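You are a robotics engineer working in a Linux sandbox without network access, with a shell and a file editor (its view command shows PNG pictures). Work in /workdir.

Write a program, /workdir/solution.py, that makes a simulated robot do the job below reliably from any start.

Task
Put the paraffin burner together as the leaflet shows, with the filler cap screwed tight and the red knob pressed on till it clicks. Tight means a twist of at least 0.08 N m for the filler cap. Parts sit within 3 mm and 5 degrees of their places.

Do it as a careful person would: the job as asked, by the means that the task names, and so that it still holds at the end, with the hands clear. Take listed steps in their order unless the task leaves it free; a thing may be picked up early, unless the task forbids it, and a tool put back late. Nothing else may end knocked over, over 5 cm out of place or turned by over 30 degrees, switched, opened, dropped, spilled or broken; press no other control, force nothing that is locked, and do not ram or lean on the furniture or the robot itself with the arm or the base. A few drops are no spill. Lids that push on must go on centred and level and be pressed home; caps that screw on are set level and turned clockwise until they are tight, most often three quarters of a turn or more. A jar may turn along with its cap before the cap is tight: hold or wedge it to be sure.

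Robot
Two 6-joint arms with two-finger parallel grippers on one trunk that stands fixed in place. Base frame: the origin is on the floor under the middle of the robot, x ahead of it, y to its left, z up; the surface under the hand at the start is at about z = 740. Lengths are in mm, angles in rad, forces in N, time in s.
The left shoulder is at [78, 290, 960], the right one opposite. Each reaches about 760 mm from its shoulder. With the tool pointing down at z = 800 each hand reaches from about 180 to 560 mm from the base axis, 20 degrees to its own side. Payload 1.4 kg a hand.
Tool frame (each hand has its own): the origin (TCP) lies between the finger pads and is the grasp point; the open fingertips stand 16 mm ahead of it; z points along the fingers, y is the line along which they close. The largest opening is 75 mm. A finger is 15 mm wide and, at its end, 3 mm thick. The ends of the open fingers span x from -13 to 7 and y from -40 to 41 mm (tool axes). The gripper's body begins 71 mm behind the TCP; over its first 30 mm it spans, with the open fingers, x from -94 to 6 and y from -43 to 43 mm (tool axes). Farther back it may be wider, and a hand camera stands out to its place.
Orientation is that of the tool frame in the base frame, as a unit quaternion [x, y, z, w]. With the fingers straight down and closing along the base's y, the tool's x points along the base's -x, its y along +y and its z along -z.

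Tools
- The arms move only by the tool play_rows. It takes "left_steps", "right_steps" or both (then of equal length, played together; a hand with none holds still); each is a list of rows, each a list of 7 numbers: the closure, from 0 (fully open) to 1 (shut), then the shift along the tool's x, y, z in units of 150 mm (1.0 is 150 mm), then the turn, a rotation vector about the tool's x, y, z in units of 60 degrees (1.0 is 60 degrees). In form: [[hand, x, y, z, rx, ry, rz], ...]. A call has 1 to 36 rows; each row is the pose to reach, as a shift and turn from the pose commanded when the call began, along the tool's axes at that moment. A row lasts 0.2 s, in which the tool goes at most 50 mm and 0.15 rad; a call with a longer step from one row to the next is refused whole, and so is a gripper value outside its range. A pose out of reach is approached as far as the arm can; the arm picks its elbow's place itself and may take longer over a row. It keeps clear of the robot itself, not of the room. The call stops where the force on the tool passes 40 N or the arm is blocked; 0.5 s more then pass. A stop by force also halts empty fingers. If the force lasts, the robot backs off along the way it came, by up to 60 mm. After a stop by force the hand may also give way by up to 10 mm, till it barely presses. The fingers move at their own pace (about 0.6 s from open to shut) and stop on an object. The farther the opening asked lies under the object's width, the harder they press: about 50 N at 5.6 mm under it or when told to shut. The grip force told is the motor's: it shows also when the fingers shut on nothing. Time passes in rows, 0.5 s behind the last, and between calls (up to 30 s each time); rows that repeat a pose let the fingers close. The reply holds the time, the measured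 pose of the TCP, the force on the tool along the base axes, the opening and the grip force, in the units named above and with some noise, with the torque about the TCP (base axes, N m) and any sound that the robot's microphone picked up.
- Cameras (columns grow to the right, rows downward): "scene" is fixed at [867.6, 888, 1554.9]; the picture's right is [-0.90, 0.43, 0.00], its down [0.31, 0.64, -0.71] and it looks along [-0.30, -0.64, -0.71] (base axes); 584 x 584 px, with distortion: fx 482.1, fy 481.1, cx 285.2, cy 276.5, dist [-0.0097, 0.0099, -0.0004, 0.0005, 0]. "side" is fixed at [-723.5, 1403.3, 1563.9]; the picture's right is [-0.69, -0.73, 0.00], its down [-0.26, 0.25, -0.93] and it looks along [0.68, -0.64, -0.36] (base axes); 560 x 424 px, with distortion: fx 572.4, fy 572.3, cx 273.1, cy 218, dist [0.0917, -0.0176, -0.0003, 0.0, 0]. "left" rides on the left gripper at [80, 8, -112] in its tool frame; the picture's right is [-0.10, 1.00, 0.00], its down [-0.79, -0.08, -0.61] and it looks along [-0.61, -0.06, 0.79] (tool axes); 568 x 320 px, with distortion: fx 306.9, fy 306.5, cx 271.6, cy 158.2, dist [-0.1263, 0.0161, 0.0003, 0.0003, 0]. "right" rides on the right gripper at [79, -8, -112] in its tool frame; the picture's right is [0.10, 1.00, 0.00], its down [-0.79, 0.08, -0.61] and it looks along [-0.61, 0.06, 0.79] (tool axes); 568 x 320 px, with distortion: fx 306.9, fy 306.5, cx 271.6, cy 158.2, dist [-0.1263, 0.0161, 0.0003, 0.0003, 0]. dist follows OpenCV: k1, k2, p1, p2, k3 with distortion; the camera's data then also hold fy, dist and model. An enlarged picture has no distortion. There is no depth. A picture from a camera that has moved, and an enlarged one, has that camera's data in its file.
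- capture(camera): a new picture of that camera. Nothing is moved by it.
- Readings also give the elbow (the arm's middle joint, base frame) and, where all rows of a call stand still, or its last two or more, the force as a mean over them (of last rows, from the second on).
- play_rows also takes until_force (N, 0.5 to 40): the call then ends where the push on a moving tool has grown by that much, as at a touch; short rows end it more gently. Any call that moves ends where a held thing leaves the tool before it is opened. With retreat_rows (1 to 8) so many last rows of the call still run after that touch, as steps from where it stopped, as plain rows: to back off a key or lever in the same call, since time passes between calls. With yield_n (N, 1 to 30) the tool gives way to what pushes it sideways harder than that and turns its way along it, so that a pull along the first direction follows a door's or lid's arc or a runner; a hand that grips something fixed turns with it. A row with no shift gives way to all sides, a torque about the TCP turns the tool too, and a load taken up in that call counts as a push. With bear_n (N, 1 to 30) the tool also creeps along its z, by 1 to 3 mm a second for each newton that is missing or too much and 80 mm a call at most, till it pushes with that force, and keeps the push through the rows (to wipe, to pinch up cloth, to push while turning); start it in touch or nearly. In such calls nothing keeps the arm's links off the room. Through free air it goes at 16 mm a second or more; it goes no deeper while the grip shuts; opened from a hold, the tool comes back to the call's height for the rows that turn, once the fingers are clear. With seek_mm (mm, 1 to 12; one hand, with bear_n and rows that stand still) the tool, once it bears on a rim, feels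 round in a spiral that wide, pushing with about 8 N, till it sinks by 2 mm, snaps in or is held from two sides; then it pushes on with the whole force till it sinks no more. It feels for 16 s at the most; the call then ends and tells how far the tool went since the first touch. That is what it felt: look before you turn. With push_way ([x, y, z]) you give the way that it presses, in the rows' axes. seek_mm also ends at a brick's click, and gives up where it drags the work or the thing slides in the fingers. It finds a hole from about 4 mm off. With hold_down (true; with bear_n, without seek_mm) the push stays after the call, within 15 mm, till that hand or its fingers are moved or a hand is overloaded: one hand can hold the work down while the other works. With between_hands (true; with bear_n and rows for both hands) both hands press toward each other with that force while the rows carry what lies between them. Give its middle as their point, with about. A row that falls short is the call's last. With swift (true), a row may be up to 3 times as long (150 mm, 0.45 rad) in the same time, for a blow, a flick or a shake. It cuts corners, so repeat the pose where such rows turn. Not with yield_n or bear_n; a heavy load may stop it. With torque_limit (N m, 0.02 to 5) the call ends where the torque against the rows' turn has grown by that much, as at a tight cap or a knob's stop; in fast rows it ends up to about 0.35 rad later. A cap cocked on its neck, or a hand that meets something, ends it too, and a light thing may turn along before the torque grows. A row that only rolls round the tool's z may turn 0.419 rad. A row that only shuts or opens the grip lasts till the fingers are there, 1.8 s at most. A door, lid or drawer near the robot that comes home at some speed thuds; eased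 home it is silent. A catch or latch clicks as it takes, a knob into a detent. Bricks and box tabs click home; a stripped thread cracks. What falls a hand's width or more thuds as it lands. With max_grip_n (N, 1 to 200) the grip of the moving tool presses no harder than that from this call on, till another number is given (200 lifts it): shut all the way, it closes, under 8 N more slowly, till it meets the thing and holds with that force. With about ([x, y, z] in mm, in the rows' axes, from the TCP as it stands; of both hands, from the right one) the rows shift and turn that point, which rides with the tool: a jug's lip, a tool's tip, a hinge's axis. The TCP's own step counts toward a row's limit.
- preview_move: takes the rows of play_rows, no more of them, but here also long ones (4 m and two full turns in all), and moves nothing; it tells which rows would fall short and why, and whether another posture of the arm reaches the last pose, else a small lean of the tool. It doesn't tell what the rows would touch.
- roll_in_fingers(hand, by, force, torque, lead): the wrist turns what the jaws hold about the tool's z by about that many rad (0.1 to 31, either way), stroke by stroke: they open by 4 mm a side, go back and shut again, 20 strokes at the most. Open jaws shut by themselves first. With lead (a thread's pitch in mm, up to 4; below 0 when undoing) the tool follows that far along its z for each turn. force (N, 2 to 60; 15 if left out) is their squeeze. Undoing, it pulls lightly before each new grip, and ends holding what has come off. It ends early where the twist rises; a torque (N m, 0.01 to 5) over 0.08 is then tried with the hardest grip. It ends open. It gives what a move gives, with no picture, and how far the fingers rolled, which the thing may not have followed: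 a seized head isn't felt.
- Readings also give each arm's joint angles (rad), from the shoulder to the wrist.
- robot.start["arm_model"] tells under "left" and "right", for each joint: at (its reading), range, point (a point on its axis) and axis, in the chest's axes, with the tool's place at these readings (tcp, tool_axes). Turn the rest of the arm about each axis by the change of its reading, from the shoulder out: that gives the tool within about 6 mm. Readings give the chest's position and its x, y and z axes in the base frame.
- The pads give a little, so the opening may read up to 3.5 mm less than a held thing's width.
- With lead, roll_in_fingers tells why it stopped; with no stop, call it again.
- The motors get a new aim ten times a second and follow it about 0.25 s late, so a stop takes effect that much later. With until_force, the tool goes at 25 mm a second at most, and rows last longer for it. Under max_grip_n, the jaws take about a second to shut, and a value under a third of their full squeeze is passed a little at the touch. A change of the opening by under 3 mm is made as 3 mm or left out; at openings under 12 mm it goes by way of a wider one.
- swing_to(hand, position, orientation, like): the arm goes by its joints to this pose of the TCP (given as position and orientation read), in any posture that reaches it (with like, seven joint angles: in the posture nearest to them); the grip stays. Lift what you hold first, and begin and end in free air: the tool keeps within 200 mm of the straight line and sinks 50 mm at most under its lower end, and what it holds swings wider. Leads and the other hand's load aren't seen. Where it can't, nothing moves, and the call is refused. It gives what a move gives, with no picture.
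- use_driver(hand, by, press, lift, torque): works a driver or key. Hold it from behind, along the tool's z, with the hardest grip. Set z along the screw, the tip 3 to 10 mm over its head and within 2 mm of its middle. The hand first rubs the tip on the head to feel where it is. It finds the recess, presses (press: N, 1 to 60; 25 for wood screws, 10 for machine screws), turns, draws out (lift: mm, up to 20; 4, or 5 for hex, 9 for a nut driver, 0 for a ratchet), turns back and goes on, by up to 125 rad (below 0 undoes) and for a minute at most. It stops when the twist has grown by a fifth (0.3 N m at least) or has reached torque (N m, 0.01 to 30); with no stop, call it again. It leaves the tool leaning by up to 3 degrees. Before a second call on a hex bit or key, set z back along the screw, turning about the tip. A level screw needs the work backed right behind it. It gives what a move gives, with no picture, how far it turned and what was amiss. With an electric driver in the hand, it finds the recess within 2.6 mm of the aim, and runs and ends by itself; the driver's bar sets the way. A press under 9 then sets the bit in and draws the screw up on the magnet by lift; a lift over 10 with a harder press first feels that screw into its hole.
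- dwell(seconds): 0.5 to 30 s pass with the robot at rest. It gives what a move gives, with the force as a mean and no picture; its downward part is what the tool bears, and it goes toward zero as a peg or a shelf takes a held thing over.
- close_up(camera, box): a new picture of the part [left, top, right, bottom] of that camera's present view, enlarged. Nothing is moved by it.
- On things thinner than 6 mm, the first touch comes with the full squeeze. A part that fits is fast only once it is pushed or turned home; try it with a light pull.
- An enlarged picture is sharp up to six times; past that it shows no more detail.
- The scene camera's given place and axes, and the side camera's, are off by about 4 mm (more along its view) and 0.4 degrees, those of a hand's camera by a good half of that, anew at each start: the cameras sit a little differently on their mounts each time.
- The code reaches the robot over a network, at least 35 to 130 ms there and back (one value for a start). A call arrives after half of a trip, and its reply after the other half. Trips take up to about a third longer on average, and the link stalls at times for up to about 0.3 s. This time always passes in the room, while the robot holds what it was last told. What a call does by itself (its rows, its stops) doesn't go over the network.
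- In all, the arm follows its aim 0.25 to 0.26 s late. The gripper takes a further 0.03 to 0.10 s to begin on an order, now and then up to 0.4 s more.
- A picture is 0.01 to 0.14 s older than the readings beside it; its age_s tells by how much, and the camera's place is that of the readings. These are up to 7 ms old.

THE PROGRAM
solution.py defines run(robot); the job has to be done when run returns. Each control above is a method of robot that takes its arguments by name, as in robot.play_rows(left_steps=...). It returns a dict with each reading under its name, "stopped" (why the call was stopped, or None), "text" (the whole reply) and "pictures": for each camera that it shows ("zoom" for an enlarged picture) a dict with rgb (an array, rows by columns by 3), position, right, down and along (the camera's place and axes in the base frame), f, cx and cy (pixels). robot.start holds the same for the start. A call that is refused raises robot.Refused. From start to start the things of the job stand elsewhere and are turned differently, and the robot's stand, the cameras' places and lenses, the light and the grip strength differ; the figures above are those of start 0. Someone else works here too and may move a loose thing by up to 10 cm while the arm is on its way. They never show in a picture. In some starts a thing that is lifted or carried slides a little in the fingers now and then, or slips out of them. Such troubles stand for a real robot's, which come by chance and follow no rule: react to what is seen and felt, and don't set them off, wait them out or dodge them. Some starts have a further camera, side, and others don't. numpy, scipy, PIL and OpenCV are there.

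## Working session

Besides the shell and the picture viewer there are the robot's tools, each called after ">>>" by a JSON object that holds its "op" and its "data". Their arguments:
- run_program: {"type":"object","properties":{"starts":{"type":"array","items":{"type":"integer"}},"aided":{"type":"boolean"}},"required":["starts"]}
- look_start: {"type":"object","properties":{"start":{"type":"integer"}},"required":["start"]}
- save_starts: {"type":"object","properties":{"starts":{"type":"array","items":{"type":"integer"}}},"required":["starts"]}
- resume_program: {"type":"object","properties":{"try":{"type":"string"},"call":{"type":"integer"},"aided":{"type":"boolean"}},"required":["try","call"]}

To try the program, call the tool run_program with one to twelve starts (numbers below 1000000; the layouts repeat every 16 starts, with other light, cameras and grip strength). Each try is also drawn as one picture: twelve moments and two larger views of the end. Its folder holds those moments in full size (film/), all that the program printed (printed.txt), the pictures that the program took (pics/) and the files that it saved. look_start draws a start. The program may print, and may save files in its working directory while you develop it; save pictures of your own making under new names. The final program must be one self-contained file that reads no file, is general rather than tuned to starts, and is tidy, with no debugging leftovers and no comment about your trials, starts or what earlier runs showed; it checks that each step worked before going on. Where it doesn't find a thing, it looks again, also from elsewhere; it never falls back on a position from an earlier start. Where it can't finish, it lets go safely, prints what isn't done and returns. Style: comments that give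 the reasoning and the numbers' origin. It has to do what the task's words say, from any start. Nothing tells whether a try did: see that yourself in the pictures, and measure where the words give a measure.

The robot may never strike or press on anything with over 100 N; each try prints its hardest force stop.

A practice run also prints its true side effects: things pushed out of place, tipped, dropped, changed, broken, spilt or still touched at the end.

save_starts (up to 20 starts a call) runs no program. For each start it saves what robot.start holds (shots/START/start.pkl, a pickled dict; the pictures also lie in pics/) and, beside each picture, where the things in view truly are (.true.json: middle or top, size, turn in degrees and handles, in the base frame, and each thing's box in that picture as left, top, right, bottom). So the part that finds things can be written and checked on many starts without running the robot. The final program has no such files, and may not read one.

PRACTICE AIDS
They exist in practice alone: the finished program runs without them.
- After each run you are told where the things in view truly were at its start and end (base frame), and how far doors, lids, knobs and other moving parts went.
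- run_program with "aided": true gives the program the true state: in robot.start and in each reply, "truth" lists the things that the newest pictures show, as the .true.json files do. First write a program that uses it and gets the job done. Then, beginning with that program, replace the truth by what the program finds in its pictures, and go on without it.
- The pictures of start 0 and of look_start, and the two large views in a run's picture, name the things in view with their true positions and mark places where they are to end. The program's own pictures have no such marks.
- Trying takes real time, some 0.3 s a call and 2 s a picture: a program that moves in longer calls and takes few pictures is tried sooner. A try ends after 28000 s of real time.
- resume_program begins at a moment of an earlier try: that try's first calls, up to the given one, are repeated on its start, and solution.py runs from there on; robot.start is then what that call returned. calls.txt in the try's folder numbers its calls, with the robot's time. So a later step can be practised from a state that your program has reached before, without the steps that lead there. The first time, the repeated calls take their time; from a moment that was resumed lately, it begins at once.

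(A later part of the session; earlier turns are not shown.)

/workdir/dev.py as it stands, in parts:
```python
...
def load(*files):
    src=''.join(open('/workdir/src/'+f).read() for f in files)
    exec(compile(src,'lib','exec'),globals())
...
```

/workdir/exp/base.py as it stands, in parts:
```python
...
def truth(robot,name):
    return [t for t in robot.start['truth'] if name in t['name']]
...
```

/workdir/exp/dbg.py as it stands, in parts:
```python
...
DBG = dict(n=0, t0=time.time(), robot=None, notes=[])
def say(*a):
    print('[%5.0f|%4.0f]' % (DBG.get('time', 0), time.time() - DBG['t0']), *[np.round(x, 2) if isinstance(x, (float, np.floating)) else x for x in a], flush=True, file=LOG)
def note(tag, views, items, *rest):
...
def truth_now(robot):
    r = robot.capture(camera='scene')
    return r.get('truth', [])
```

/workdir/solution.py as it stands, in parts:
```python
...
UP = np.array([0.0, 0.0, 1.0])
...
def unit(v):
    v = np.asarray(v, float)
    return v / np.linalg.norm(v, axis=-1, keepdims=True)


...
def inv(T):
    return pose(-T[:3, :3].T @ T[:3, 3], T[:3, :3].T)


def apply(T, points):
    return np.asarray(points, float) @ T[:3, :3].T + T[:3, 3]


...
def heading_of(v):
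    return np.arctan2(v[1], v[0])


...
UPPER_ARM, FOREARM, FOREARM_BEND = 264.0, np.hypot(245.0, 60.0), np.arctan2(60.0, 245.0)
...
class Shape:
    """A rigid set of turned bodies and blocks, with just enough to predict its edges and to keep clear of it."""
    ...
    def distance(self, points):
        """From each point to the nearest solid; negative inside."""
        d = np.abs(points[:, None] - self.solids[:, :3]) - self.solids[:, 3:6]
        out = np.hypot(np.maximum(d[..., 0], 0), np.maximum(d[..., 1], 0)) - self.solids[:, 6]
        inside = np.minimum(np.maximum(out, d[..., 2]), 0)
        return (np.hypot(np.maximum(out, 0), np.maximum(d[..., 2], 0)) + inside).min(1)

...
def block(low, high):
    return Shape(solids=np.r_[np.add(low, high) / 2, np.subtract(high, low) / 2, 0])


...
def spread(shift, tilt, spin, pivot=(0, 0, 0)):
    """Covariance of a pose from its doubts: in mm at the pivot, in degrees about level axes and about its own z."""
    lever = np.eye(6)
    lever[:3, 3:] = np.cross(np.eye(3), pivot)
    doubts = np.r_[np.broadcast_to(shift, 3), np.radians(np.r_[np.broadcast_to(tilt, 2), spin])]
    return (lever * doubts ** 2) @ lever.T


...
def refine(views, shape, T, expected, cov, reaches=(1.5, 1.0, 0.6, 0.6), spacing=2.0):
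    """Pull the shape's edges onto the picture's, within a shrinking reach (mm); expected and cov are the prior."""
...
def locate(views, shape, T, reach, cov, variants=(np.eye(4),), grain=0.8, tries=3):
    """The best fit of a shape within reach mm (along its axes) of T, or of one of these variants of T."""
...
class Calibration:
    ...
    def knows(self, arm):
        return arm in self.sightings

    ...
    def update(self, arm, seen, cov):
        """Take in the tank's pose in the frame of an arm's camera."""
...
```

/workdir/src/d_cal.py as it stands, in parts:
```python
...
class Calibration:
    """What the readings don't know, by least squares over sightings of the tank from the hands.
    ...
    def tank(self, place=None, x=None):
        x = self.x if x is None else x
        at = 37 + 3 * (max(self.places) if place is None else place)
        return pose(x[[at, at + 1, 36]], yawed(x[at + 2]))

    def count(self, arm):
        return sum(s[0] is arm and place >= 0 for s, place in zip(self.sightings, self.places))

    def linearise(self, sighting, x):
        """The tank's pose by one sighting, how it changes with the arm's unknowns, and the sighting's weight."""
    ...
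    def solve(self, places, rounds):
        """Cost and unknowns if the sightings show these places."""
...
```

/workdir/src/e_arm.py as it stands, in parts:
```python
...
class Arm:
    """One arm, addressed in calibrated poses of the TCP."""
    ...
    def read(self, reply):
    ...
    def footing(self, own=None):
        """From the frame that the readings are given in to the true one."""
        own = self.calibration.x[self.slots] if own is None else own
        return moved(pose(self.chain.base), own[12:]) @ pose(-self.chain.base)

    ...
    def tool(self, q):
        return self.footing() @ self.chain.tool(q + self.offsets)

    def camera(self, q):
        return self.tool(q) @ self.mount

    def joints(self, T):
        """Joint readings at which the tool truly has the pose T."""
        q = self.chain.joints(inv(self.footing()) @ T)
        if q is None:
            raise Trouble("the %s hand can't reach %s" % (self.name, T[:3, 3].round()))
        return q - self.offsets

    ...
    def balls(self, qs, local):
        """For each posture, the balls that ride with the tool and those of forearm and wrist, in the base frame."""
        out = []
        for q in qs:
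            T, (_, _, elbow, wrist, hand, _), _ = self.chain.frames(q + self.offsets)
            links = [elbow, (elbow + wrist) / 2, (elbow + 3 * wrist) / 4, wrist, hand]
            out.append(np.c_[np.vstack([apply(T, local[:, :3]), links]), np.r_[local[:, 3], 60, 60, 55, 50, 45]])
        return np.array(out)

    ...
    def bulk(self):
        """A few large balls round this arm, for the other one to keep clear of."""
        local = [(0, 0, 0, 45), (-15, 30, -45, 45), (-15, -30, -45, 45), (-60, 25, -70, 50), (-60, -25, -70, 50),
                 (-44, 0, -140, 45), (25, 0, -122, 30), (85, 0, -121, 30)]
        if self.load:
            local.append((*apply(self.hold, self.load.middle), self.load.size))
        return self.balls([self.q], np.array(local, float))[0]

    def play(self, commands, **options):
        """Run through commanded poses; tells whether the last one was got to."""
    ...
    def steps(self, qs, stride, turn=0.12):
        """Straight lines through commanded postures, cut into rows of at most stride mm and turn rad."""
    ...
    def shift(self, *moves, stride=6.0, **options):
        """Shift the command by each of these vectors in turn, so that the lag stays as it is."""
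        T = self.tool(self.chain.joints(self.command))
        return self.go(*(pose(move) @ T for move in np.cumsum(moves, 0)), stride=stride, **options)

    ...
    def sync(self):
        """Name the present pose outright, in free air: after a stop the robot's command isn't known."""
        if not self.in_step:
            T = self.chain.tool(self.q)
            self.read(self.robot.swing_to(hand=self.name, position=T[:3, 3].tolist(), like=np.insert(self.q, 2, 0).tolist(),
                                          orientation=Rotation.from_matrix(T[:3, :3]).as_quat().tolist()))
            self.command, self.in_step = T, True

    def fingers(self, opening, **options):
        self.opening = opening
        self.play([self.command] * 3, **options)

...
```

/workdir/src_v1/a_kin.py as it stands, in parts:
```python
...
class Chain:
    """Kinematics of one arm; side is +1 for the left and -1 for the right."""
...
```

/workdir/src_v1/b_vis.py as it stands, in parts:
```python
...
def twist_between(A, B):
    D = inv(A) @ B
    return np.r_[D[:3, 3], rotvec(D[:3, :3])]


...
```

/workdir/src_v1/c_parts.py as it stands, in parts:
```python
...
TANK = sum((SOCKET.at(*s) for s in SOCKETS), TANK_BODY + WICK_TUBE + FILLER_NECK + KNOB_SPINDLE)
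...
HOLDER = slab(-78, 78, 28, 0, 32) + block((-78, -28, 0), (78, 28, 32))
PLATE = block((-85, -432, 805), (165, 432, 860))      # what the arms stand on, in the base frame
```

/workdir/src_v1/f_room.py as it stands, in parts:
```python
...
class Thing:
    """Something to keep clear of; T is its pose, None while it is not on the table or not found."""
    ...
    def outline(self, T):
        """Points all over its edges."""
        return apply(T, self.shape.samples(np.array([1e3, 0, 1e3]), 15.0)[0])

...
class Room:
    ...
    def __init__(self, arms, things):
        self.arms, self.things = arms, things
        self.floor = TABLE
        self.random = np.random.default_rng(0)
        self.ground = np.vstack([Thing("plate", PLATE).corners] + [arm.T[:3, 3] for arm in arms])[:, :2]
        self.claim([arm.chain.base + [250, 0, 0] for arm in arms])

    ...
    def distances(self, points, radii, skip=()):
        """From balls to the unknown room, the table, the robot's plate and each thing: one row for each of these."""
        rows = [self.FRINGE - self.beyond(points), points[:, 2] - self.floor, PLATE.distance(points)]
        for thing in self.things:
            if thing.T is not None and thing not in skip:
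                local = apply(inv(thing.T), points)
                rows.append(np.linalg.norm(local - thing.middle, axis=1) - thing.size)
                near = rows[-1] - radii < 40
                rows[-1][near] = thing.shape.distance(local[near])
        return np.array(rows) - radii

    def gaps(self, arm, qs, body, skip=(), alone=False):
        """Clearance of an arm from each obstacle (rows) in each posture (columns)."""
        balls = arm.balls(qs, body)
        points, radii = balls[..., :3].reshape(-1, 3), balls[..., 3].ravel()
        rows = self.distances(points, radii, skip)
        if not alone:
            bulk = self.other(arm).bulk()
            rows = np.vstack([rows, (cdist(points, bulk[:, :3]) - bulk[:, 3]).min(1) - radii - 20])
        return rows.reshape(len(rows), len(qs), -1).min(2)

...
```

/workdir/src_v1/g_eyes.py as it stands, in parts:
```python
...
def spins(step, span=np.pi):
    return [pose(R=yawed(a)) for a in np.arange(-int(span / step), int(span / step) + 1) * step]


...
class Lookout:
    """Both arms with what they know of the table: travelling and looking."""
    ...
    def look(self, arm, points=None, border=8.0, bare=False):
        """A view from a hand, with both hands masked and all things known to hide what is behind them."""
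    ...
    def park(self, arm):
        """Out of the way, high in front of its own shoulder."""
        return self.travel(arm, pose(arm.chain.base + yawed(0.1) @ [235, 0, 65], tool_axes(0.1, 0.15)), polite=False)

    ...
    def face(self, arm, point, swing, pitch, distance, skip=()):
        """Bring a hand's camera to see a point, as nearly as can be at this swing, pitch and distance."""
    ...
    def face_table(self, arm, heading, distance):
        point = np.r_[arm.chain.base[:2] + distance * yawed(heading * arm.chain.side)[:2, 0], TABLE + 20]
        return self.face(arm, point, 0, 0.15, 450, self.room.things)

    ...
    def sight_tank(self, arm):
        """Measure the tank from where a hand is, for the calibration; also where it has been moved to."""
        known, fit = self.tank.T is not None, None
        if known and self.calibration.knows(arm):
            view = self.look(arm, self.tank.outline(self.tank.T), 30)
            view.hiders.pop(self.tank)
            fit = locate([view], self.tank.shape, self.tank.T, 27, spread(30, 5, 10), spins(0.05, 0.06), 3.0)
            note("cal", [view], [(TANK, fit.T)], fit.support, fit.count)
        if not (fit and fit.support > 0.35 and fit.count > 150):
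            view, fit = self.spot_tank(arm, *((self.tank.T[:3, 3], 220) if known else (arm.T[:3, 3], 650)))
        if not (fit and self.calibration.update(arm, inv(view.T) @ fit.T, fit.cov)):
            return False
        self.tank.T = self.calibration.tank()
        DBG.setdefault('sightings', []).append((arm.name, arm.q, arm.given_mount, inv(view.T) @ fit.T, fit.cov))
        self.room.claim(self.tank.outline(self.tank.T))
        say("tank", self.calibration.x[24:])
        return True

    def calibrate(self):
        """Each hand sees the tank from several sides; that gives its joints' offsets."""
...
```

View /workdir/v/a.png

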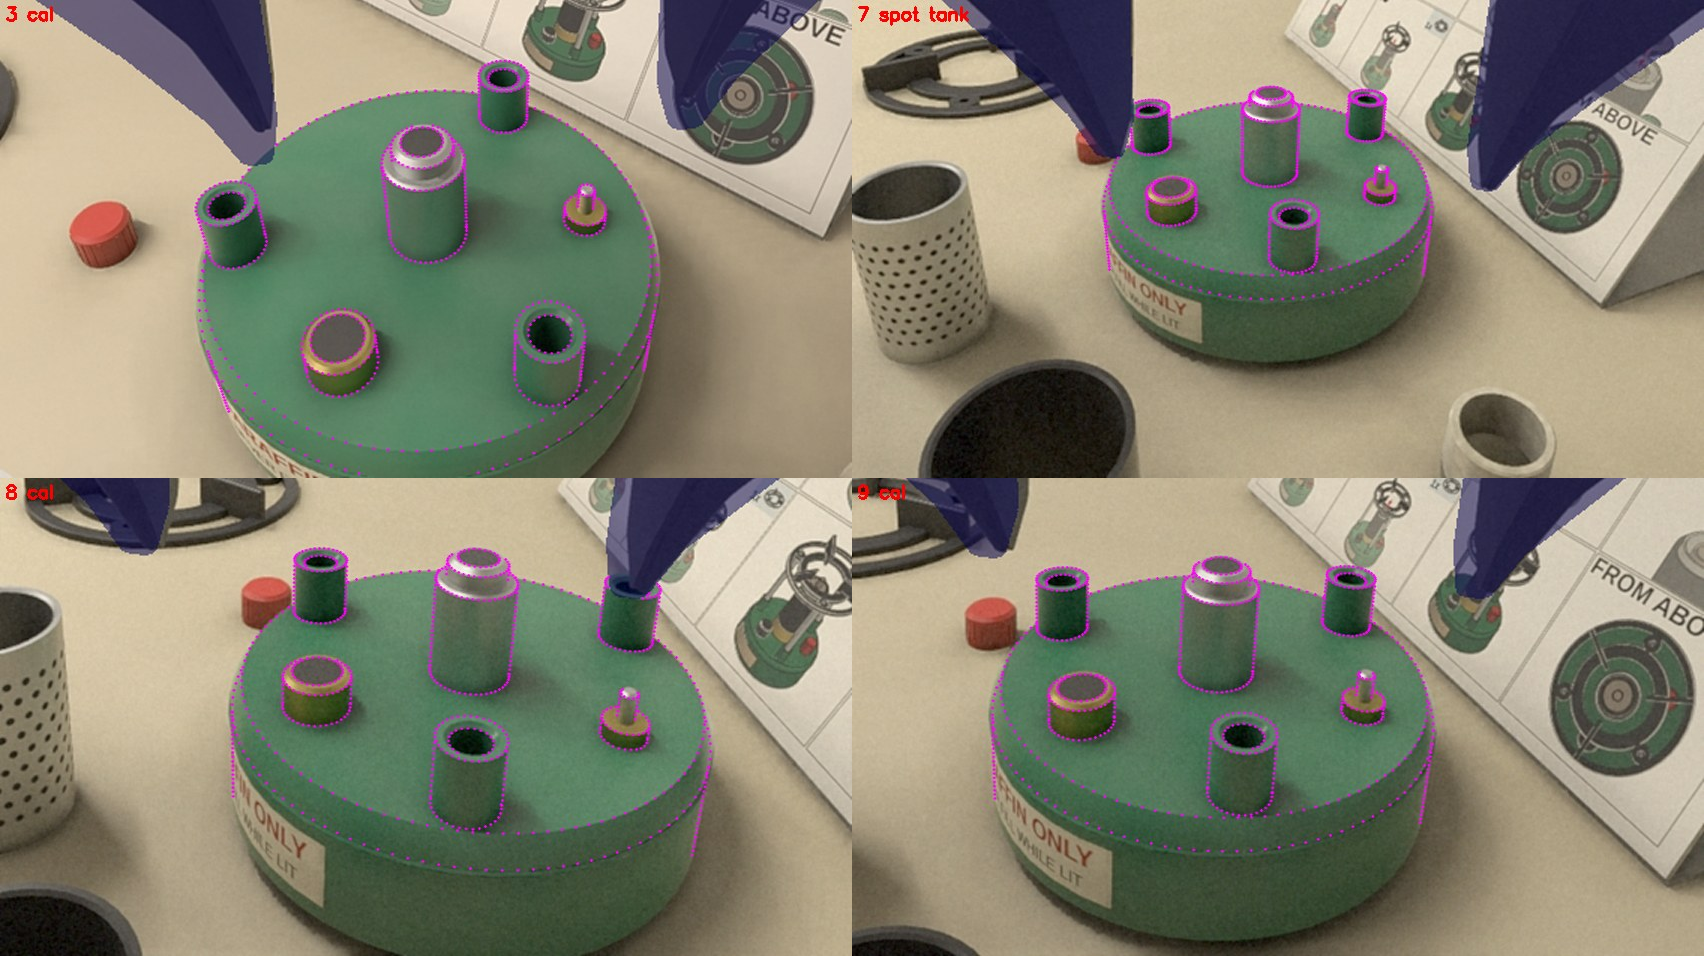

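```bash
cd /workdir && cat > exp/caltest2.py <<'E'
exec(open('dev.py').read()); load('e_arm.py')
for s in (22,24,25,26):
    tr=pickle.load(open(f'runs/010_start{s}/truth.pkl','rb'))
    cal=Calibration(); arms={}
    for k,n in enumerate(('left','right')):
        a=Arm.__new__(Arm); a.name=n; a.chain=Chain(1-2*k); a.slots=slice(18*k,18*k+18); a.given_mount=tr['mounts'][k]; a.calibration=cal; arms[n]=a
    S=tr['sightings']; cal.sightings=[(arms[n],q,seen,cov) for n,q,gm,seen,cov in S]; cal.places=[0]*len(S)
    c,x=cal.solve(cal.places,6); cal.x=x
    print(s,c); print(x[:18]/cal.ARM_DOUBT); print(x[18:36]/cal.ARM_DOUBT)
    for si in cal.sightings:
        P,J,W=cal.linearise(si,x); r=twist_between(P,cal.tank())
        print('  ',si[0].name,si[1],np.r_[P[:3,:3]@r[:3],np.degrees(P[:3,:3]@r[3:])],round(r@W@r,1))
E
python3 exp/caltest2.py
```

```text
22 150.28100430685402
[ 1.7   0.26 -0.36 -1.31 -0.31 -0.02  0.53 -1.2  -1.53 -0.52  0.18  0.   -0.59  0.9  -0.17  0.01 -0.46 -0.85]
[-1.23  2.08 -2.26  2.66  0.02  0.86  1.52  0.8   0.97 -0.39 -0.13 -0.41  0.58 -0.9   0.16 -0.99  0.53 -0.61]
   left [0.24 0.18 1.53 1.45 1.57 0.24] [ 1.28  0.54  0.87  0.09 -0.2  -0.01] 2.4
   left [0.08 0.5  1.27 1.15 1.58 0.02] [-0.76 -0.43 -0.39  0.09  0.08 -0.06] 1.2
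   left [0.22 0.67 0.99 1.32 1.78 0.73] [-0.2  -0.07 -0.45 -0.05  0.03  0.08] 0.9
   left [ 0.1  -0.16  2.13  0.65  1.61  0.03] [ 0.08 -1.28  0.06  0.01 -0.02 -0.19] 0.7
   left [-0.1   0.7   0.93  1.4   1.35 -0.94] [ 0.14  0.24  0.2  -0.04  0.01  0.01] 0.4
   left [0.08 0.5  1.27 1.14 1.58 0.02] [-0.31  0.26 -0.06 -0.06  0.03  0.06] 0.5
   right [0.83 0.86 0.74 0.94 1.57 0.02] [ 5.33 -2.49  1.63  0.09 -0.2  -0.51] 8.1
   right [ 0.78  0.98  0.56  0.91  1.42 -0.25] [-10.14   5.54  -0.65   0.     0.25   0.52] 35.1
   right [ 0.85  0.77  0.88  0.78  1.57 -0.02] [12.06 -6.    1.07  0.02 -0.34 -0.46] 56.1
   right [0.96 1.   0.53 0.92 1.73 0.22] [-3.92  1.43 -1.17 -0.09  0.19  0.18] 5.9
   right [ 0.86  0.95  0.64  0.84  1.58 -0.01] [-2.49  1.36 -1.   -0.06  0.09  0.21] 1.9
24 32.3561514671622
[-0.7   0.19  0.04  0.74  0.04 -0.83  0.25 -0.45  0.24 -1.19 -0.35 -0.25  0.7  -0.13 -0.66  0.35 -0.39  0.35]
[ 0.36  1.37 -0.02 -0.99 -0.31 -0.64 -1.44 -0.5  -0.58 -0.42  0.33  0.56 -0.69  0.12  1.08 -0.72 -1.13  0.18]
   right [-0.65  0.08  1.75  1.3   1.59 -0.65] [-2.54 -4.92  2.35 -0.17  0.1   0.09] 6.6
   left [0.38 0.46 1.33 1.06 1.58 0.02] [-0.46 -1.17  0.72 -0.01  0.03 -0.13] 1.9
   left [0.44 0.84 0.72 1.42 1.66 0.7 ] [ 0.62  0.82  0.02  0.05 -0.09  0.11] 1.0
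   left [ 0.42 -0.28  2.21  0.59  1.59  0.08] [ 0.11 -0.19 -0.25  0.03 -0.02 -0.04] 0.4
   left [ 0.33  0.79  0.81  1.4   1.45 -0.8 ] [-0.21 -0.4   0.02 -0.04  0.02 -0.05] 0.2
   left [0.4  0.75 0.91 1.31 1.56 0.06] [ 0.08  1.17 -0.49 -0.02  0.06  0.13] 1.1
   right [0.75 0.7  1.06 0.97 1.59 0.06] [ 0.5  -0.33  0.48 -0.   -0.03 -0.06] 0.5
   right [ 0.55  1.    0.49  1.35  1.28 -0.68] [-1.18  0.83 -0.68 -0.05  0.1   0.16] 1.6
   right [0.74 0.21 1.75 0.6  1.59 0.05] [ 0.41 -0.23 -0.39  0.08 -0.01 -0.09] 1.6
   right [0.85 0.83 0.79 1.14 1.8  0.53] [ 0.58 -0.4   0.17  0.04  0.01 -0.05] 0.4
   right [0.73 0.7  1.05 0.97 1.59 0.05] [-0.93  1.05  0.12 -0.08 -0.05  0.1 ] 1.8
25 9.51061554188051
[ 0.49 -0.62 -0.75  0.09  0.53 -1.09 -0.01  0.29 -0.28 -0.06 -0.02  0.1   0.18 -0.1   1.25  0.08 -0.35 -0.24]
[ 0.78  0.07  0.28 -0.18  0.56 -0.04 -0.4  -0.04  0.29 -0.04 -0.12  0.   -0.17  0.1  -0.41 -0.17 -0.17  0.39]
   left [0.11 0.01 1.82 1.34 1.59 0.11] [-0.11 -0.17  0.09  0.01  0.06 -0.02] 0.1
   right [0.89 0.96 0.55 1.02 1.58 0.01] [ 0.56 -0.57 -0.38 -0.05 -0.03 -0.03] 0.4
   right [ 0.77  0.93  0.62  1.02  1.4  -0.22] [-1.34  1.73  0.03 -0.   -0.01  0.07] 1.8
   right [0.86 0.86 0.73 0.95 1.55 0.01] [ 0.27 -0.2   0.27  0.03 -0.02 -0.02] 0.2
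   right [0.86 0.86 0.73 0.95 1.55 0.01] [ 0.1  -0.37  0.01  0.    0.02  0.  ] 0.3
   right [0.86 0.86 0.73 0.95 1.55 0.01] [ 0.13 -0.32  0.05  0.02  0.02  0.01] 0.3
26 26.39150722741615
[-0.17 -0.03  0.52  0.99  0.03  2.06 -0.91 -0.15 -0.43 -1.02 -0.36 -0.26  0.23  0.25 -0.38 -0.23 -0.35  0.08]
[ 0.13  0.27  0.63  0.58  0.17 -0.71 -0.11  0.07 -0.22  0.07 -0.11 -0.13 -0.24 -0.25  0.02 -0.12  0.07  0.07]
   left [0.13 0.23 1.48 1.43 1.56 0.13] [ 2.09  0.9   0.01  0.04 -0.43  0.06] 6.8
   left [0.   0.11 1.77 0.93 1.57 0.03] [-0.31 -1.23 -0.09  0.03  0.08 -0.1 ] 1.3
   left [0.03 0.49 1.32 1.19 1.68 0.79] [-0.22  0.57 -0.06  0.02  0.06  0.13] 0.7
   left [-0.   -0.62  2.39  0.73  1.6  -0.04] [-0.26 -0.46 -0.22 -0.01  0.03 -0.12] 0.5
   left [-0.12  0.44  1.4   1.16  1.46 -0.95] [-0.37 -0.66  0.18 -0.03  0.05 -0.12] 0.7
   left [-0.04  0.64  1.07  1.37  1.57 -0.08] [-0.38  0.75 -0.1  -0.06  0.04  0.15] 0.8
   right [ 0.88  0.76  0.9   0.9   1.41 -0.25] [ 1.89 -0.27  0.32  0.11 -0.01 -0.06] 1.8
   right [ 0.88  0.79  0.85  0.89  1.41 -0.21] [ 1.78 -1.29 -0.42  0.    0.04 -0.1 ] 1.4
   right [0.99 0.39 1.63 0.34 1.57 0.04] [-0.25 -0.36 -0.35 -0.04  0.04 -0.02] 0.2
   right [ 0.89  0.78  0.85  0.87  1.41 -0.2 ] [-1.67  0.99  0.19 -0.02 -0.03  0.11] 1.0
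   right [ 0.89  0.78  0.85  0.87  1.41 -0.2 ] [-1.81  1.    0.14 -0.04 -0.02  0.1 ] 1.3
```

```bash
cd /workdir && python3 - <<'E'
p='/workdir/src/e_arm.py'; s=open(p).read()
s=s.replace('''            out.append(np.c_[np.vstack([apply(T, local[:, :3]), links]), np.r_[local[:, 3], 60, 60, 55, 50, 45]])
''','''            out.append(np.c_[apply(footing, np.vstack([apply(T, local[:, :3]), links])), np.r_[local[:, 3], 60, 60, 55, 50, 45]])
''').replace('''        out = []
        for q in qs:''','''        out, footing = [], self.footing()
        for q in qs:''')
s=s.replace('''        return self.balls([self.q], np.array(local, float))[0]
''','''        balls = self.balls([self.q], np.array(local, float))[0]
        return np.vstack([balls, np.linspace([*self.chain.base, 60], balls[-5], 4, endpoint=False)])
''')
open(p,'w').write(s)
p='/workdir/src/f_room.py'; s=open(p).read()
s=s.replace('''        rows = self.distances(points, radii, skip)
        if not alone:''','''        # The robot refuses to bring a hand within 45 mm of the line from its own shoulder to its elbow.
        hand, upper = balls[..., :3] - arm.chain.base, balls[:, -5:-4, :3] - arm.chain.base
        own = np.linalg.norm(hand - upper * np.clip((hand * upper).sum(2, keepdims=True) / UPPER_ARM ** 2, 0, 1), axis=2) - 45
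        own[:, -5:] = np.inf
        rows = np.vstack([self.distances(points, radii, skip), own.ravel() - radii])
        if not alone:''')
s=s.replace('Thing("plate", PLATE).corners','Thing("trunk", TRUNK).corners').replace('PLATE.distance(points)','TRUNK.distance(points)').replace("the robot's plate and","the robot's trunk and")
open(p,'w').write(s)
p='/workdir/src/c_parts.py'; s=open(p).read()
s=s.replace('''PLATE = block((-85, -432, 805), (165, 432, 860))      # what the arms stand on, in the base frame
''','''# In the base frame: the plate that the arms stand on, their feet and the pole between them.
TRUNK = block((-85, -432, 805), (165, 432, 860)) + Shape(solids=[(60, 300, 910, 0, 0, 50, 56), (60, -300, 910, 0, 0, 50, 56),
                                                                 (0, 0, 1200, 0, 0, 400, 25)])
''')
open(p,'w').write(s)
p='/workdir/src/g_eyes.py'; s=open(p).read()
s=s.replace("self.calibration.knows(arm)","self.calibration.count(arm)")
s=s.replace('''        if not (fit and self.calibration.update(''','''        if fit:
            # The sockets look the same from three sides; only neck and spindle tell these apart.
            fit = max((refine([view], self.tank.shape, fit.T @ V, fit.T @ V, spread(20, 4, 10)) for V in spins(2 * np.pi / 3)),
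                      key=lambda each: each.support)
        if not (fit and self.calibration.update(''')
s=s.replace('say("tank", self.calibration.x[24:])','say("tank", self.tank.T[:3, 3], heading_of(self.tank.T[:, 0]), self.calibration.places, self.calibration.cost)')
open(p,'w').write(s)
p='/workdir/src/e_arm.py'; s=open(p).read()
old=s[s.index('        if not self.in_step:\n            T = self.chain'):s.index('    def fingers(')]
new='''        for _ in range(0 if self.in_step else 4):
            T = self.chain.tool(self.q)
            try:
                self.read(self.robot.swing_to(hand=self.name, position=T[:3, 3].tolist(), like=np.insert(self.q, 2, 0).tolist(),
                                              orientation=Rotation.from_matrix(T[:3, :3]).as_quat().tolist()))
            except self.robot.Refused:      # right at the limit of how near it may come to itself
                self.shift(10 * (UP + unit(T[:3, 3] - self.chain.base)))
            else:
                self.command, self.in_step = T, True
                return

'''
s=s.replace(old,new)
open(p,'w').write(s)
E
cat > exp/e7.py <<'E'


def run(robot):
    job = Lookout(robot)
    job.calibrate()
    out = []
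    def shot(arm, tag):
        view = job.look(arm, job.tank.outline(job.tank.T), 25); view.hiders.pop(job.tank)
        fit = locate([view], TANK, job.tank.T, 18, spread(30, 5, 10), grain=2.0)
        P, J, W = job.calibration.linearise((arm, arm.q, inv(view.T) @ fit.T, fit.cov), job.calibration.x)
        r = twist_between(P, job.tank.T); J = J[:, :6]; W = np.linalg.inv(fit.cov / 4 + spread(.1, .01, .01))
        d = np.degrees(np.linalg.solve(J.T @ W @ J + np.eye(6) / np.radians([3, .3, .3, .3, .5, .5]) ** 2, J.T @ W @ r))
        say(arm.name, tag, np.degrees(arm.q - q0), '->', d, fit.support); out.append((arm.name, tag, arm.q, r, J, fit.cov))
    for arm in job.arms:
        job.face(arm, apply(job.tank.T, [0, 0, 60]), 0, 0.4, 330, [job.tank])
        q0 = arm.chain.joints(arm.command)
        shot(arm, 'first')
        for sgn in (1, -1):
            arm.play(arm.steps([q0 + sgn * 0.06 * np.array([1, 1, 1, 1, 1, 1]) * [1, .6, -.6, 1, 1, 1], q0], 6.0)); shot(arm, 'all %d' % sgn)
        for a in (0.01, 0.02, 0.03, 0.045, 0.03, 0.02, 0.01, 0.0, -0.015):
            arm.play(arm.steps([q0 + a * np.eye(6)[0]], 6.0)); shot(arm, 'stair %.3f' % a)
        for sgn, stride in ((1, 30), (-1, 30), (1, 12), (-1, 12)):
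            arm.play(arm.steps([q0 + sgn * 0.15 * np.eye(6)[0], q0], stride)); shot(arm, 'fast %d %d' % (sgn, stride))
        arm.play(arm.steps([q0 + 0.1 * np.array([0, -1, 1, 1, 0, 0]), q0], 12)); shot(arm, 'in plane')
        job.park(arm)
    pickle.dump(out, open('play.pkl', 'wb'))
    for lap in job.LAPS[:2]:
        for arm in job.arms:
            for s in lap[arm.name]:
                ok = job.face_table(arm, *s)
                say(arm.name, s, ok)
                if ok: job.album.append(job.look(arm))
            job.park(arm)
    for view in job.album:
        view.T = view.arm.camera(view.q)
        note('album', [view], [(TANK, job.tank.T)])
    rec = dict(truth=truth_now(robot), start=robot.start['truth'], x=job.calibration.x, sightings=DBG['sightings'], mounts=[a.given_mount for a in job.arms])
    pickle.dump(rec, open('truth.pkl', 'wb'))
E
./mk.sh exp/dbg.py exp/e7.py && grep -n "PLATE" solution.py
```

```text
(no output)
```

>>> {"op": "run_program", "data": {"starts": [22,19,17,20,21,25,29,31], "aided": true}}

```text
start 22: the program ran to its end; ended at 259 s after 143 calls; force stops 0; side effects: none; picture: runs/011_start22/film.png
truly, at the start (base frame, mm): paraffin burner tank middle [570.0, 270.0, 791.0], turned -90.0 degrees; burner wick middle [541.0, 95.0, 762.0], turned 83.0 degrees; burner collar middle [372.0, 53.0, 758.0], turned 122.0 degrees; narrow flame tube middle [503.0, -161.0, 773.0], turned 116.0 degrees; wide flame tube middle [404.0, 325.0, 780.0], turned 32.0 degrees; burner jacket middle [399.0, 166.0, 780.0], turned -163.0 degrees; flame spreader middle [483.0, -87.0, 754.0], turned -118.0 degrees; burner leg middle [607.0, -72.0, 819.0], turned -70.0 degrees; burner leg middle [624.0, -119.0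, 819.0], turned -70.0 degrees; burner leg middle [642.0, -166.0, 819.0], turned -70.0 degrees; pot stand middle [526.0, 622.0, 753.0], turned 30.0 degrees; filler cap middle [341.0, 451.0, 749.0], turned 144.0 degrees; wick knob middle [539.0, 428.0, 749.0], turned 114.0 degrees; leg holder middle [624.0, -119.0, 756.0], turned -70.0 degrees
truly, at the end (base frame, mm): paraffin burner tank middle [570.0, 270.0, 791.0], turned -90.0 degrees; burner wick middle [541.0, 95.0, 762.0], turned 83.0 degrees; burner collar middle [372.0, 53.0, 758.0], turned 122.0 degrees; narrow flame tube middle [503.0, -161.0, 773.0], turned 116.0 degrees; wide flame tube middle [404.0, 325.0, 780.0], turned 32.0 degrees; burner jacket middle [399.0, 166.0, 780.0], turned -163.0 degrees; flame spreader middle [483.0, -87.0, 754.0], turned -118.0 degrees; burner leg middle [607.0, -72.0, 819.0], turned -70.0 degrees; burner leg middle [624.0, -119.0, 819.0], turned -70.0 degrees; burner leg middle [642.0, -166.0, 819.0], turned -70.0 degrees; pot stand middle [526.0, 622.0, 753.0], turned 30.0 degrees; filler cap middle [341.0, 451.0, 749.0], turned 144.0 degrees; wick knob middle [539.0, 428.0, 749.0], turned 114.0 degrees; leg holder middle [624.0, -119.0, 756.0], turned -70.0 degrees

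start 19: the program ran to its end; ended at 269 s after 143 calls; force stops 0; side effects: none; picture: runs/011_start19/film.png
truly, at the start (base frame, mm): paraffin burner tank middle [303.0, 526.0, 791.0], turned 34.0 degrees; burner wick middle [594.0, 398.0, 762.0], turned 129.0 degrees; burner collar middle [196.0, 275.0, 758.0], turned -118.0 degrees; narrow flame tube middle [752.0, 389.0, 773.0], turned 50.0 degrees; wide flame tube middle [7.0, 533.0, 780.0], turned -4.0 degrees; burner jacket middle [477.0, 395.0, 780.0], turned 11.0 degrees; flame spreader middle [395.0, 37.0, 754.0], turned -87.0 degrees; burner leg middle [549.0, 200.0, 819.0], turned -51.0 degrees; burner leg middle [581.0, 162.0, 819.0], turned -51.0 degrees; burner leg middle [613.0, 123.0, 819.0], turned -51.0 degrees; pot stand middle [102.0, 791.0, 753.0], turned 10.0 degrees; filler cap middle [87.0, 459.0, 749.0], turned -98.0 degrees; wick knob middle [243.0, 380.0, 749.0], turned 20.0 degrees; leg holder middle [581.0, 162.0, 756.0], turned -51.0 degrees; burner leaflet middle [540.0, 669.0, 873.0], turned -41.0 degrees
truly, at the end (base frame, mm): paraffin burner tank middle [303.0, 526.0, 791.0], turned 34.0 degrees; burner wick middle [594.0, 398.0, 762.0], turned 129.0 degrees; burner collar middle [196.0, 275.0, 758.0], turned -118.0 degrees; narrow flame tube middle [752.0, 389.0, 773.0], turned 50.0 degrees; wide flame tube middle [7.0, 533.0, 780.0], turned -4.0 degrees; burner jacket middle [477.0, 395.0, 780.0], turned 11.0 degrees; flame spreader middle [395.0, 37.0, 754.0], turned -87.0 degrees; burner leg middle [549.0, 200.0, 819.0], turned -51.0 degrees; burner leg middle [581.0, 162.0, 819.0], turned -51.0 degrees; burner leg middle [613.0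, 123.0, 819.0], turned -51.0 degrees; pot stand middle [102.0, 791.0, 753.0], turned 10.0 degrees; filler cap middle [87.0, 459.0, 749.0], turned -98.0 degrees; wick knob middle [243.0, 380.0, 749.0], turned 20.0 degrees; leg holder middle [581.0, 162.0, 756.0], turned -51.0 degrees

start 17: the program ran to its end; ended at 281 s after 144 calls; force stops 0; side effects: none; picture: runs/011_start17/film.png
truly, at the start (base frame, mm): paraffin burner tank middle [436.0, 219.0, 791.0], turned -52.0 degrees; burner wick middle [482.0, -118.0, 762.0], turned 156.0 degrees; burner collar middle [329.0, -26.0, 758.0], turned 84.0 degrees; narrow flame tube middle [392.0, -211.0, 773.0], turned -111.0 degrees; wide flame tube middle [627.0, 216.0, 780.0], turned 158.0 degrees; burner jacket middle [629.0, -431.0, 780.0], turned -62.0 degrees; flame spreader middle [756.0, -305.0, 754.0], turned -106.0 degrees; burner leg middle [442.0, -326.0, 819.0], turned -61.0 degrees; burner leg middle [466.0, -370.0, 819.0], turned -61.0 degrees; burner leg middle [491.0, -414.0, 819.0], turned -61.0 degrees; pot stand middle [653.0, 494.0, 753.0], turned 143.0 degrees; filler cap middle [430.0, -1.0, 749.0], turned 88.0 degrees; wick knob middle [528.0, -56.0, 749.0], turned -115.0 degrees; leg holder middle [466.0, -370.0, 756.0], turned -61.0 degrees
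truly, at the end (base frame, mm): paraffin burner tank middle [436.0, 219.0, 791.0], turned -52.0 degrees; burner wick middle [482.0, -118.0, 762.0], turned 156.0 degrees; burner collar middle [329.0, -26.0, 758.0], turned 84.0 degrees; narrow flame tube middle [392.0, -211.0, 773.0], turned -111.0 degrees; wide flame tube middle [627.0, 216.0, 780.0], turned 158.0 degrees; burner jacket middle [629.0, -431.0, 780.0], turned -62.0 degrees; flame spreader middle [756.0, -305.0, 754.0], turned -106.0 degrees; burner leg middle [442.0, -326.0, 819.0], turned -61.0 degrees; burner leg middle [466.0, -370.0, 819.0], turned -61.0 degrees; burner leg middle [491.0, -414.0, 819.0], turned -61.0 degrees; pot stand middle [653.0, 494.0, 753.0], turned 143.0 degrees; filler cap middle [430.0, -1.0, 749.0], turned 88.0 degrees; wick knob middle [528.0, -56.0, 749.0], turned -115.0 degrees; leg holder middle [466.0, -370.0, 756.0], turned -61.0 degrees

start 20: the program ran to its end; ended at 269 s after 145 calls; force stops 0; side effects: none; picture: runs/011_start20/film.png
truly, at the start (base frame, mm): paraffin burner tank middle [454.0, 192.0, 791.0], turned 94.0 degrees; burner wick middle [277.0, 138.0, 762.0], turned -116.0 degrees; burner collar middle [656.0, 152.0, 758.0], turned -77.0 degrees; narrow flame tube middle [463.0, 42.0, 773.0], turned 163.0 degrees; wide flame tube middle [598.0, 242.0, 780.0], turned -106.0 degrees; burner jacket middle [646.0, -56.0, 780.0], turned -71.0 degrees; flame spreader middle [306.0, -86.0, 754.0], turned 123.0 degrees; burner leg middle [567.0, -169.0, 819.0], turned -123.0 degrees; burner leg middle [540.0, -211.0, 819.0], turned -123.0 degrees; burner leg middle [513.0, -253.0, 819.0], turned -123.0 degrees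; pot stand middle [477.0, 500.0, 753.0], turned 77.0 degrees; filler cap middle [316.0, 231.0, 749.0], turned -26.0 degrees; wick knob middle [403.0, 358.0, 749.0], turned 175.0 degrees; leg holder middle [540.0, -211.0, 756.0], turned -123.0 degrees
truly, at the end (base frame, mm): paraffin burner tank middle [454.0, 192.0, 791.0], turned 94.0 degrees; burner wick middle [277.0, 138.0, 762.0], turned -116.0 degrees; burner collar middle [656.0, 152.0, 758.0], turned -77.0 degrees; narrow flame tube middle [463.0, 42.0, 773.0], turned 163.0 degrees; wide flame tube middle [598.0, 242.0, 780.0], turned -106.0 degrees; burner jacket middle [646.0, -56.0, 780.0], turned -71.0 degrees; flame spreader middle [306.0, -86.0, 754.0], turned 123.0 degrees; burner leg middle [567.0, -169.0, 819.0], turned -123.0 degrees; burner leg middle [540.0, -211.0, 819.0], turned -123.0 degrees; burner leg middle [513.0, -253.0, 819.0], turned -123.0 degrees; pot stand middle [477.0, 500.0, 753.0], turned 77.0 degrees; filler cap middle [316.0, 231.0, 749.0], turned -26.0 degrees; wick knob middle [403.0, 358.0, 749.0], turned 175.0 degrees; leg holder middle [540.0, -211.0, 756.0], turned -123.0 degrees

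start 21: the program ran to its end; ended at 277 s after 145 calls; force stops 0; side effects: none; picture: runs/011_start21/film.png
truly, at the start (base frame, mm): paraffin burner tank middle [574.0, 258.0, 791.0], turned 67.0 degrees; burner wick middle [628.0, 13.0, 762.0], turned 125.0 degrees; burner collar middle [692.0, -194.0, 758.0], turned -112.0 degrees; narrow flame tube middle [569.0, 106.0, 773.0], turned -179.0 degrees; wide flame tube middle [366.0, 188.0, 780.0], turned 155.0 degrees; burner jacket middle [775.0, -47.0, 780.0], turned -35.0 degrees; flame spreader middle [335.0, -56.0, 754.0], turned 119.0 degrees; burner leg middle [523.0, -213.0, 819.0], turned -102.0 degrees; burner leg middle [513.0, -262.0, 819.0], turned -102.0 degrees; burner leg middle [502.0, -310.0, 819.0], turned -102.0 degrees; pot stand middle [494.0, 598.0, 753.0], turned 154.0 degrees; filler cap middle [399.0, 395.0, 749.0], turned -62.0 degrees; wick knob middle [450.0, 41.0, 749.0], turned 72.0 degrees; leg holder middle [513.0, -262.0, 756.0], turned -102.0 degrees
truly, at the end (base frame, mm): paraffin burner tank middle [574.0, 258.0, 791.0], turned 67.0 degrees; burner wick middle [628.0, 13.0, 762.0], turned 125.0 degrees; burner collar middle [692.0, -194.0, 758.0], turned -112.0 degrees; narrow flame tube middle [569.0, 106.0, 773.0], turned -179.0 degrees; wide flame tube middle [366.0, 188.0, 780.0], turned 155.0 degrees; burner jacket middle [775.0, -47.0, 780.0], turned -35.0 degrees; flame spreader middle [335.0, -56.0, 754.0], turned 119.0 degrees; burner leg middle [523.0, -213.0, 819.0], turned -102.0 degrees; burner leg middle [513.0, -262.0, 819.0], turned -102.0 degrees; burner leg middle [502.0, -310.0, 819.0], turned -102.0 degrees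; pot stand middle [494.0, 598.0, 753.0], turned 154.0 degrees; filler cap middle [399.0, 395.0, 749.0], turned -62.0 degrees; wick knob middle [450.0, 41.0, 749.0], turned 72.0 degrees; leg holder middle [513.0, -262.0, 756.0], turned -102.0 degrees

start 25: the program ran to its end; ended at 257 s after 144 calls; force stops 0; side effects: none; picture: runs/011_start25/film.png
truly, at the start (base frame, mm): paraffin burner tank middle [568.0, 281.0, 791.0], turned -95.0 degrees; burner wick middle [331.0, 119.0, 762.0], turned -77.0 degrees; burner collar middle [763.0, -175.0, 758.0], turned -142.0 degrees; narrow flame tube middle [459.0, 139.0, 773.0], turned -6.0 degrees; wide flame tube middle [517.0, 474.0, 780.0], turned -17.0 degrees; burner jacket middle [688.0, -79.0, 780.0], turned 3.0 degrees; flame spreader middle [534.0, 128.0, 754.0], turned -112.0 degrees; burner leg middle [455.0, -96.0, 819.0], turned -72.0 degrees; burner leg middle [470.0, -144.0, 819.0], turned -72.0 degrees; burner leg middle [485.0, -192.0, 819.0], turned -72.0 degrees; pot stand middle [404.0, 695.0, 753.0], turned -50.0 degrees; filler cap middle [420.0, 335.0, 749.0], turned 37.0 degrees; wick knob middle [412.0, 209.0, 749.0], turned 137.0 degrees; leg holder middle [470.0, -144.0, 756.0], turned -72.0 degrees
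truly, at the end (base frame, mm): paraffin burner tank middle [568.0, 281.0, 791.0], turned -95.0 degrees; burner wick middle [331.0, 119.0, 762.0], turned -77.0 degrees; burner collar middle [763.0, -175.0, 758.0], turned -142.0 degrees; narrow flame tube middle [459.0, 139.0, 773.0], turned -6.0 degrees; wide flame tube middle [517.0, 474.0, 780.0], turned -17.0 degrees; burner jacket middle [688.0, -79.0, 780.0], turned 3.0 degrees; flame spreader middle [534.0, 128.0, 754.0], turned -112.0 degrees; burner leg middle [455.0, -96.0, 819.0], turned -72.0 degrees; burner leg middle [470.0, -144.0, 819.0], turned -72.0 degrees; burner leg middle [485.0, -192.0, 819.0], turned -72.0 degrees; pot stand middle [404.0, 695.0, 753.0], turned -50.0 degrees; filler cap middle [420.0, 335.0, 749.0], turned 37.0 degrees; wick knob middle [412.0, 209.0, 749.0], turned 137.0 degrees; leg holder middle [470.0, -144.0, 756.0], turned -72.0 degrees

start 29: the program ran to its end; ended at 282 s after 145 calls; force stops 0; side effects: none; picture: runs/011_start29/film.png
truly, at the start (base frame, mm): paraffin burner tank middle [534.0, 136.0, 791.0], turned -102.0 degrees; burner wick middle [581.0, -83.0, 762.0], turned 3.0 degrees; burner collar middle [385.0, -38.0, 758.0], turned -124.0 degrees; narrow flame tube middle [363.0, -340.0, 773.0], turned -48.0 degrees; wide flame tube middle [358.0, 197.0, 780.0], turned -36.0 degrees; burner jacket middle [253.0, -167.0, 780.0], turned -174.0 degrees; flame spreader middle [644.0, -294.0, 754.0], turned 102.0 degrees; burner leg middle [467.0, -155.0, 819.0], turned -83.0 degrees; burner leg middle [473.0, -205.0, 819.0], turned -83.0 degrees; burner leg middle [479.0, -254.0, 819.0], turned -83.0 degrees; pot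 stand middle [631.0, 411.0, 753.0], turned 91.0 degrees; filler cap middle [346.0, 275.0, 749.0], turned -165.0 degrees; wick knob middle [462.0, 395.0, 749.0], turned -117.0 degrees; leg holder middle [473.0, -205.0, 756.0], turned -83.0 degrees
truly, at the end (base frame, mm): paraffin burner tank middle [534.0, 136.0, 791.0], turned -102.0 degrees; burner wick middle [581.0, -83.0, 762.0], turned 3.0 degrees; burner collar middle [385.0, -38.0, 758.0], turned -124.0 degrees; narrow flame tube middle [363.0, -340.0, 773.0], turned -48.0 degrees; wide flame tube middle [358.0, 197.0, 780.0], turned -36.0 degrees; burner jacket middle [253.0, -167.0, 780.0], turned -174.0 degrees; flame spreader middle [644.0, -294.0, 754.0], turned 102.0 degrees; burner leg middle [467.0, -155.0, 819.0], turned -83.0 degrees; burner leg middle [473.0, -205.0, 819.0], turned -83.0 degrees; burner leg middle [479.0, -254.0, 819.0], turned -83.0 degrees; pot stand middle [631.0, 411.0, 753.0], turned 91.0 degrees; filler cap middle [346.0, 275.0, 749.0], turned -165.0 degrees; wick knob middle [462.0, 395.0, 749.0], turned -117.0 degrees; leg holder middle [473.0, -205.0, 756.0], turned -83.0 degrees

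start 31: the program ran to its end; ended at 260 s after 142 calls; force stops 0; side effects: none; picture: runs/011_start31/film.png
truly, at the start (base frame, mm): paraffin burner tank middle [539.0, 186.0, 791.0], turned -168.0 degrees; burner wick middle [516.0, 15.0, 762.0], turned 16.0 degrees; burner collar middle [303.0, -224.0, 758.0], turned -87.0 degrees; narrow flame tube middle [691.0, -217.0, 773.0], turned -150.0 degrees; wide flame tube middle [520.0, 413.0, 780.0], turned -37.0 degrees; burner jacket middle [710.0, -22.0, 780.0], turned 32.0 degrees; flame spreader middle [347.0, -143.0, 754.0], turned -154.0 degrees; burner leg middle [523.0, -175.0, 819.0], turned -99.0 degrees; burner leg middle [515.0, -224.0, 819.0], turned -99.0 degrees; burner leg middle [507.0, -274.0, 819.0], turned -99.0 degrees; pot stand middle [390.0, 601.0, 753.0], turned -128.0 degrees; filler cap middle [406.0, 388.0, 749.0], turned -21.0 degrees; wick knob middle [291.0, 277.0, 749.0], turned 139.0 degrees; leg holder middle [515.0, -224.0, 756.0], turned -99.0 degrees
truly, at the end (base frame, mm): paraffin burner tank middle [539.0, 186.0, 791.0], turned -168.0 degrees; burner wick middle [516.0, 15.0, 762.0], turned 16.0 degrees; burner collar middle [303.0, -224.0, 758.0], turned -87.0 degrees; narrow flame tube middle [691.0, -217.0, 773.0], turned -150.0 degrees; wide flame tube middle [520.0, 413.0, 780.0], turned -37.0 degrees; burner jacket middle [710.0, -22.0, 780.0], turned 32.0 degrees; flame spreader middle [347.0, -143.0, 754.0], turned -154.0 degrees; burner leg middle [523.0, -175.0, 819.0], turned -99.0 degrees; burner leg middle [515.0, -224.0, 819.0], turned -99.0 degrees; burner leg middle [507.0, -274.0, 819.0], turned -99.0 degrees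; pot stand middle [390.0, 601.0, 753.0], turned -128.0 degrees; filler cap middle [406.0, 388.0, 749.0], turned -21.0 degrees; wick knob middle [291.0, 277.0, 749.0], turned 139.0 degrees; leg holder middle [515.0, -224.0, 756.0], turned -99.0 degrees
```

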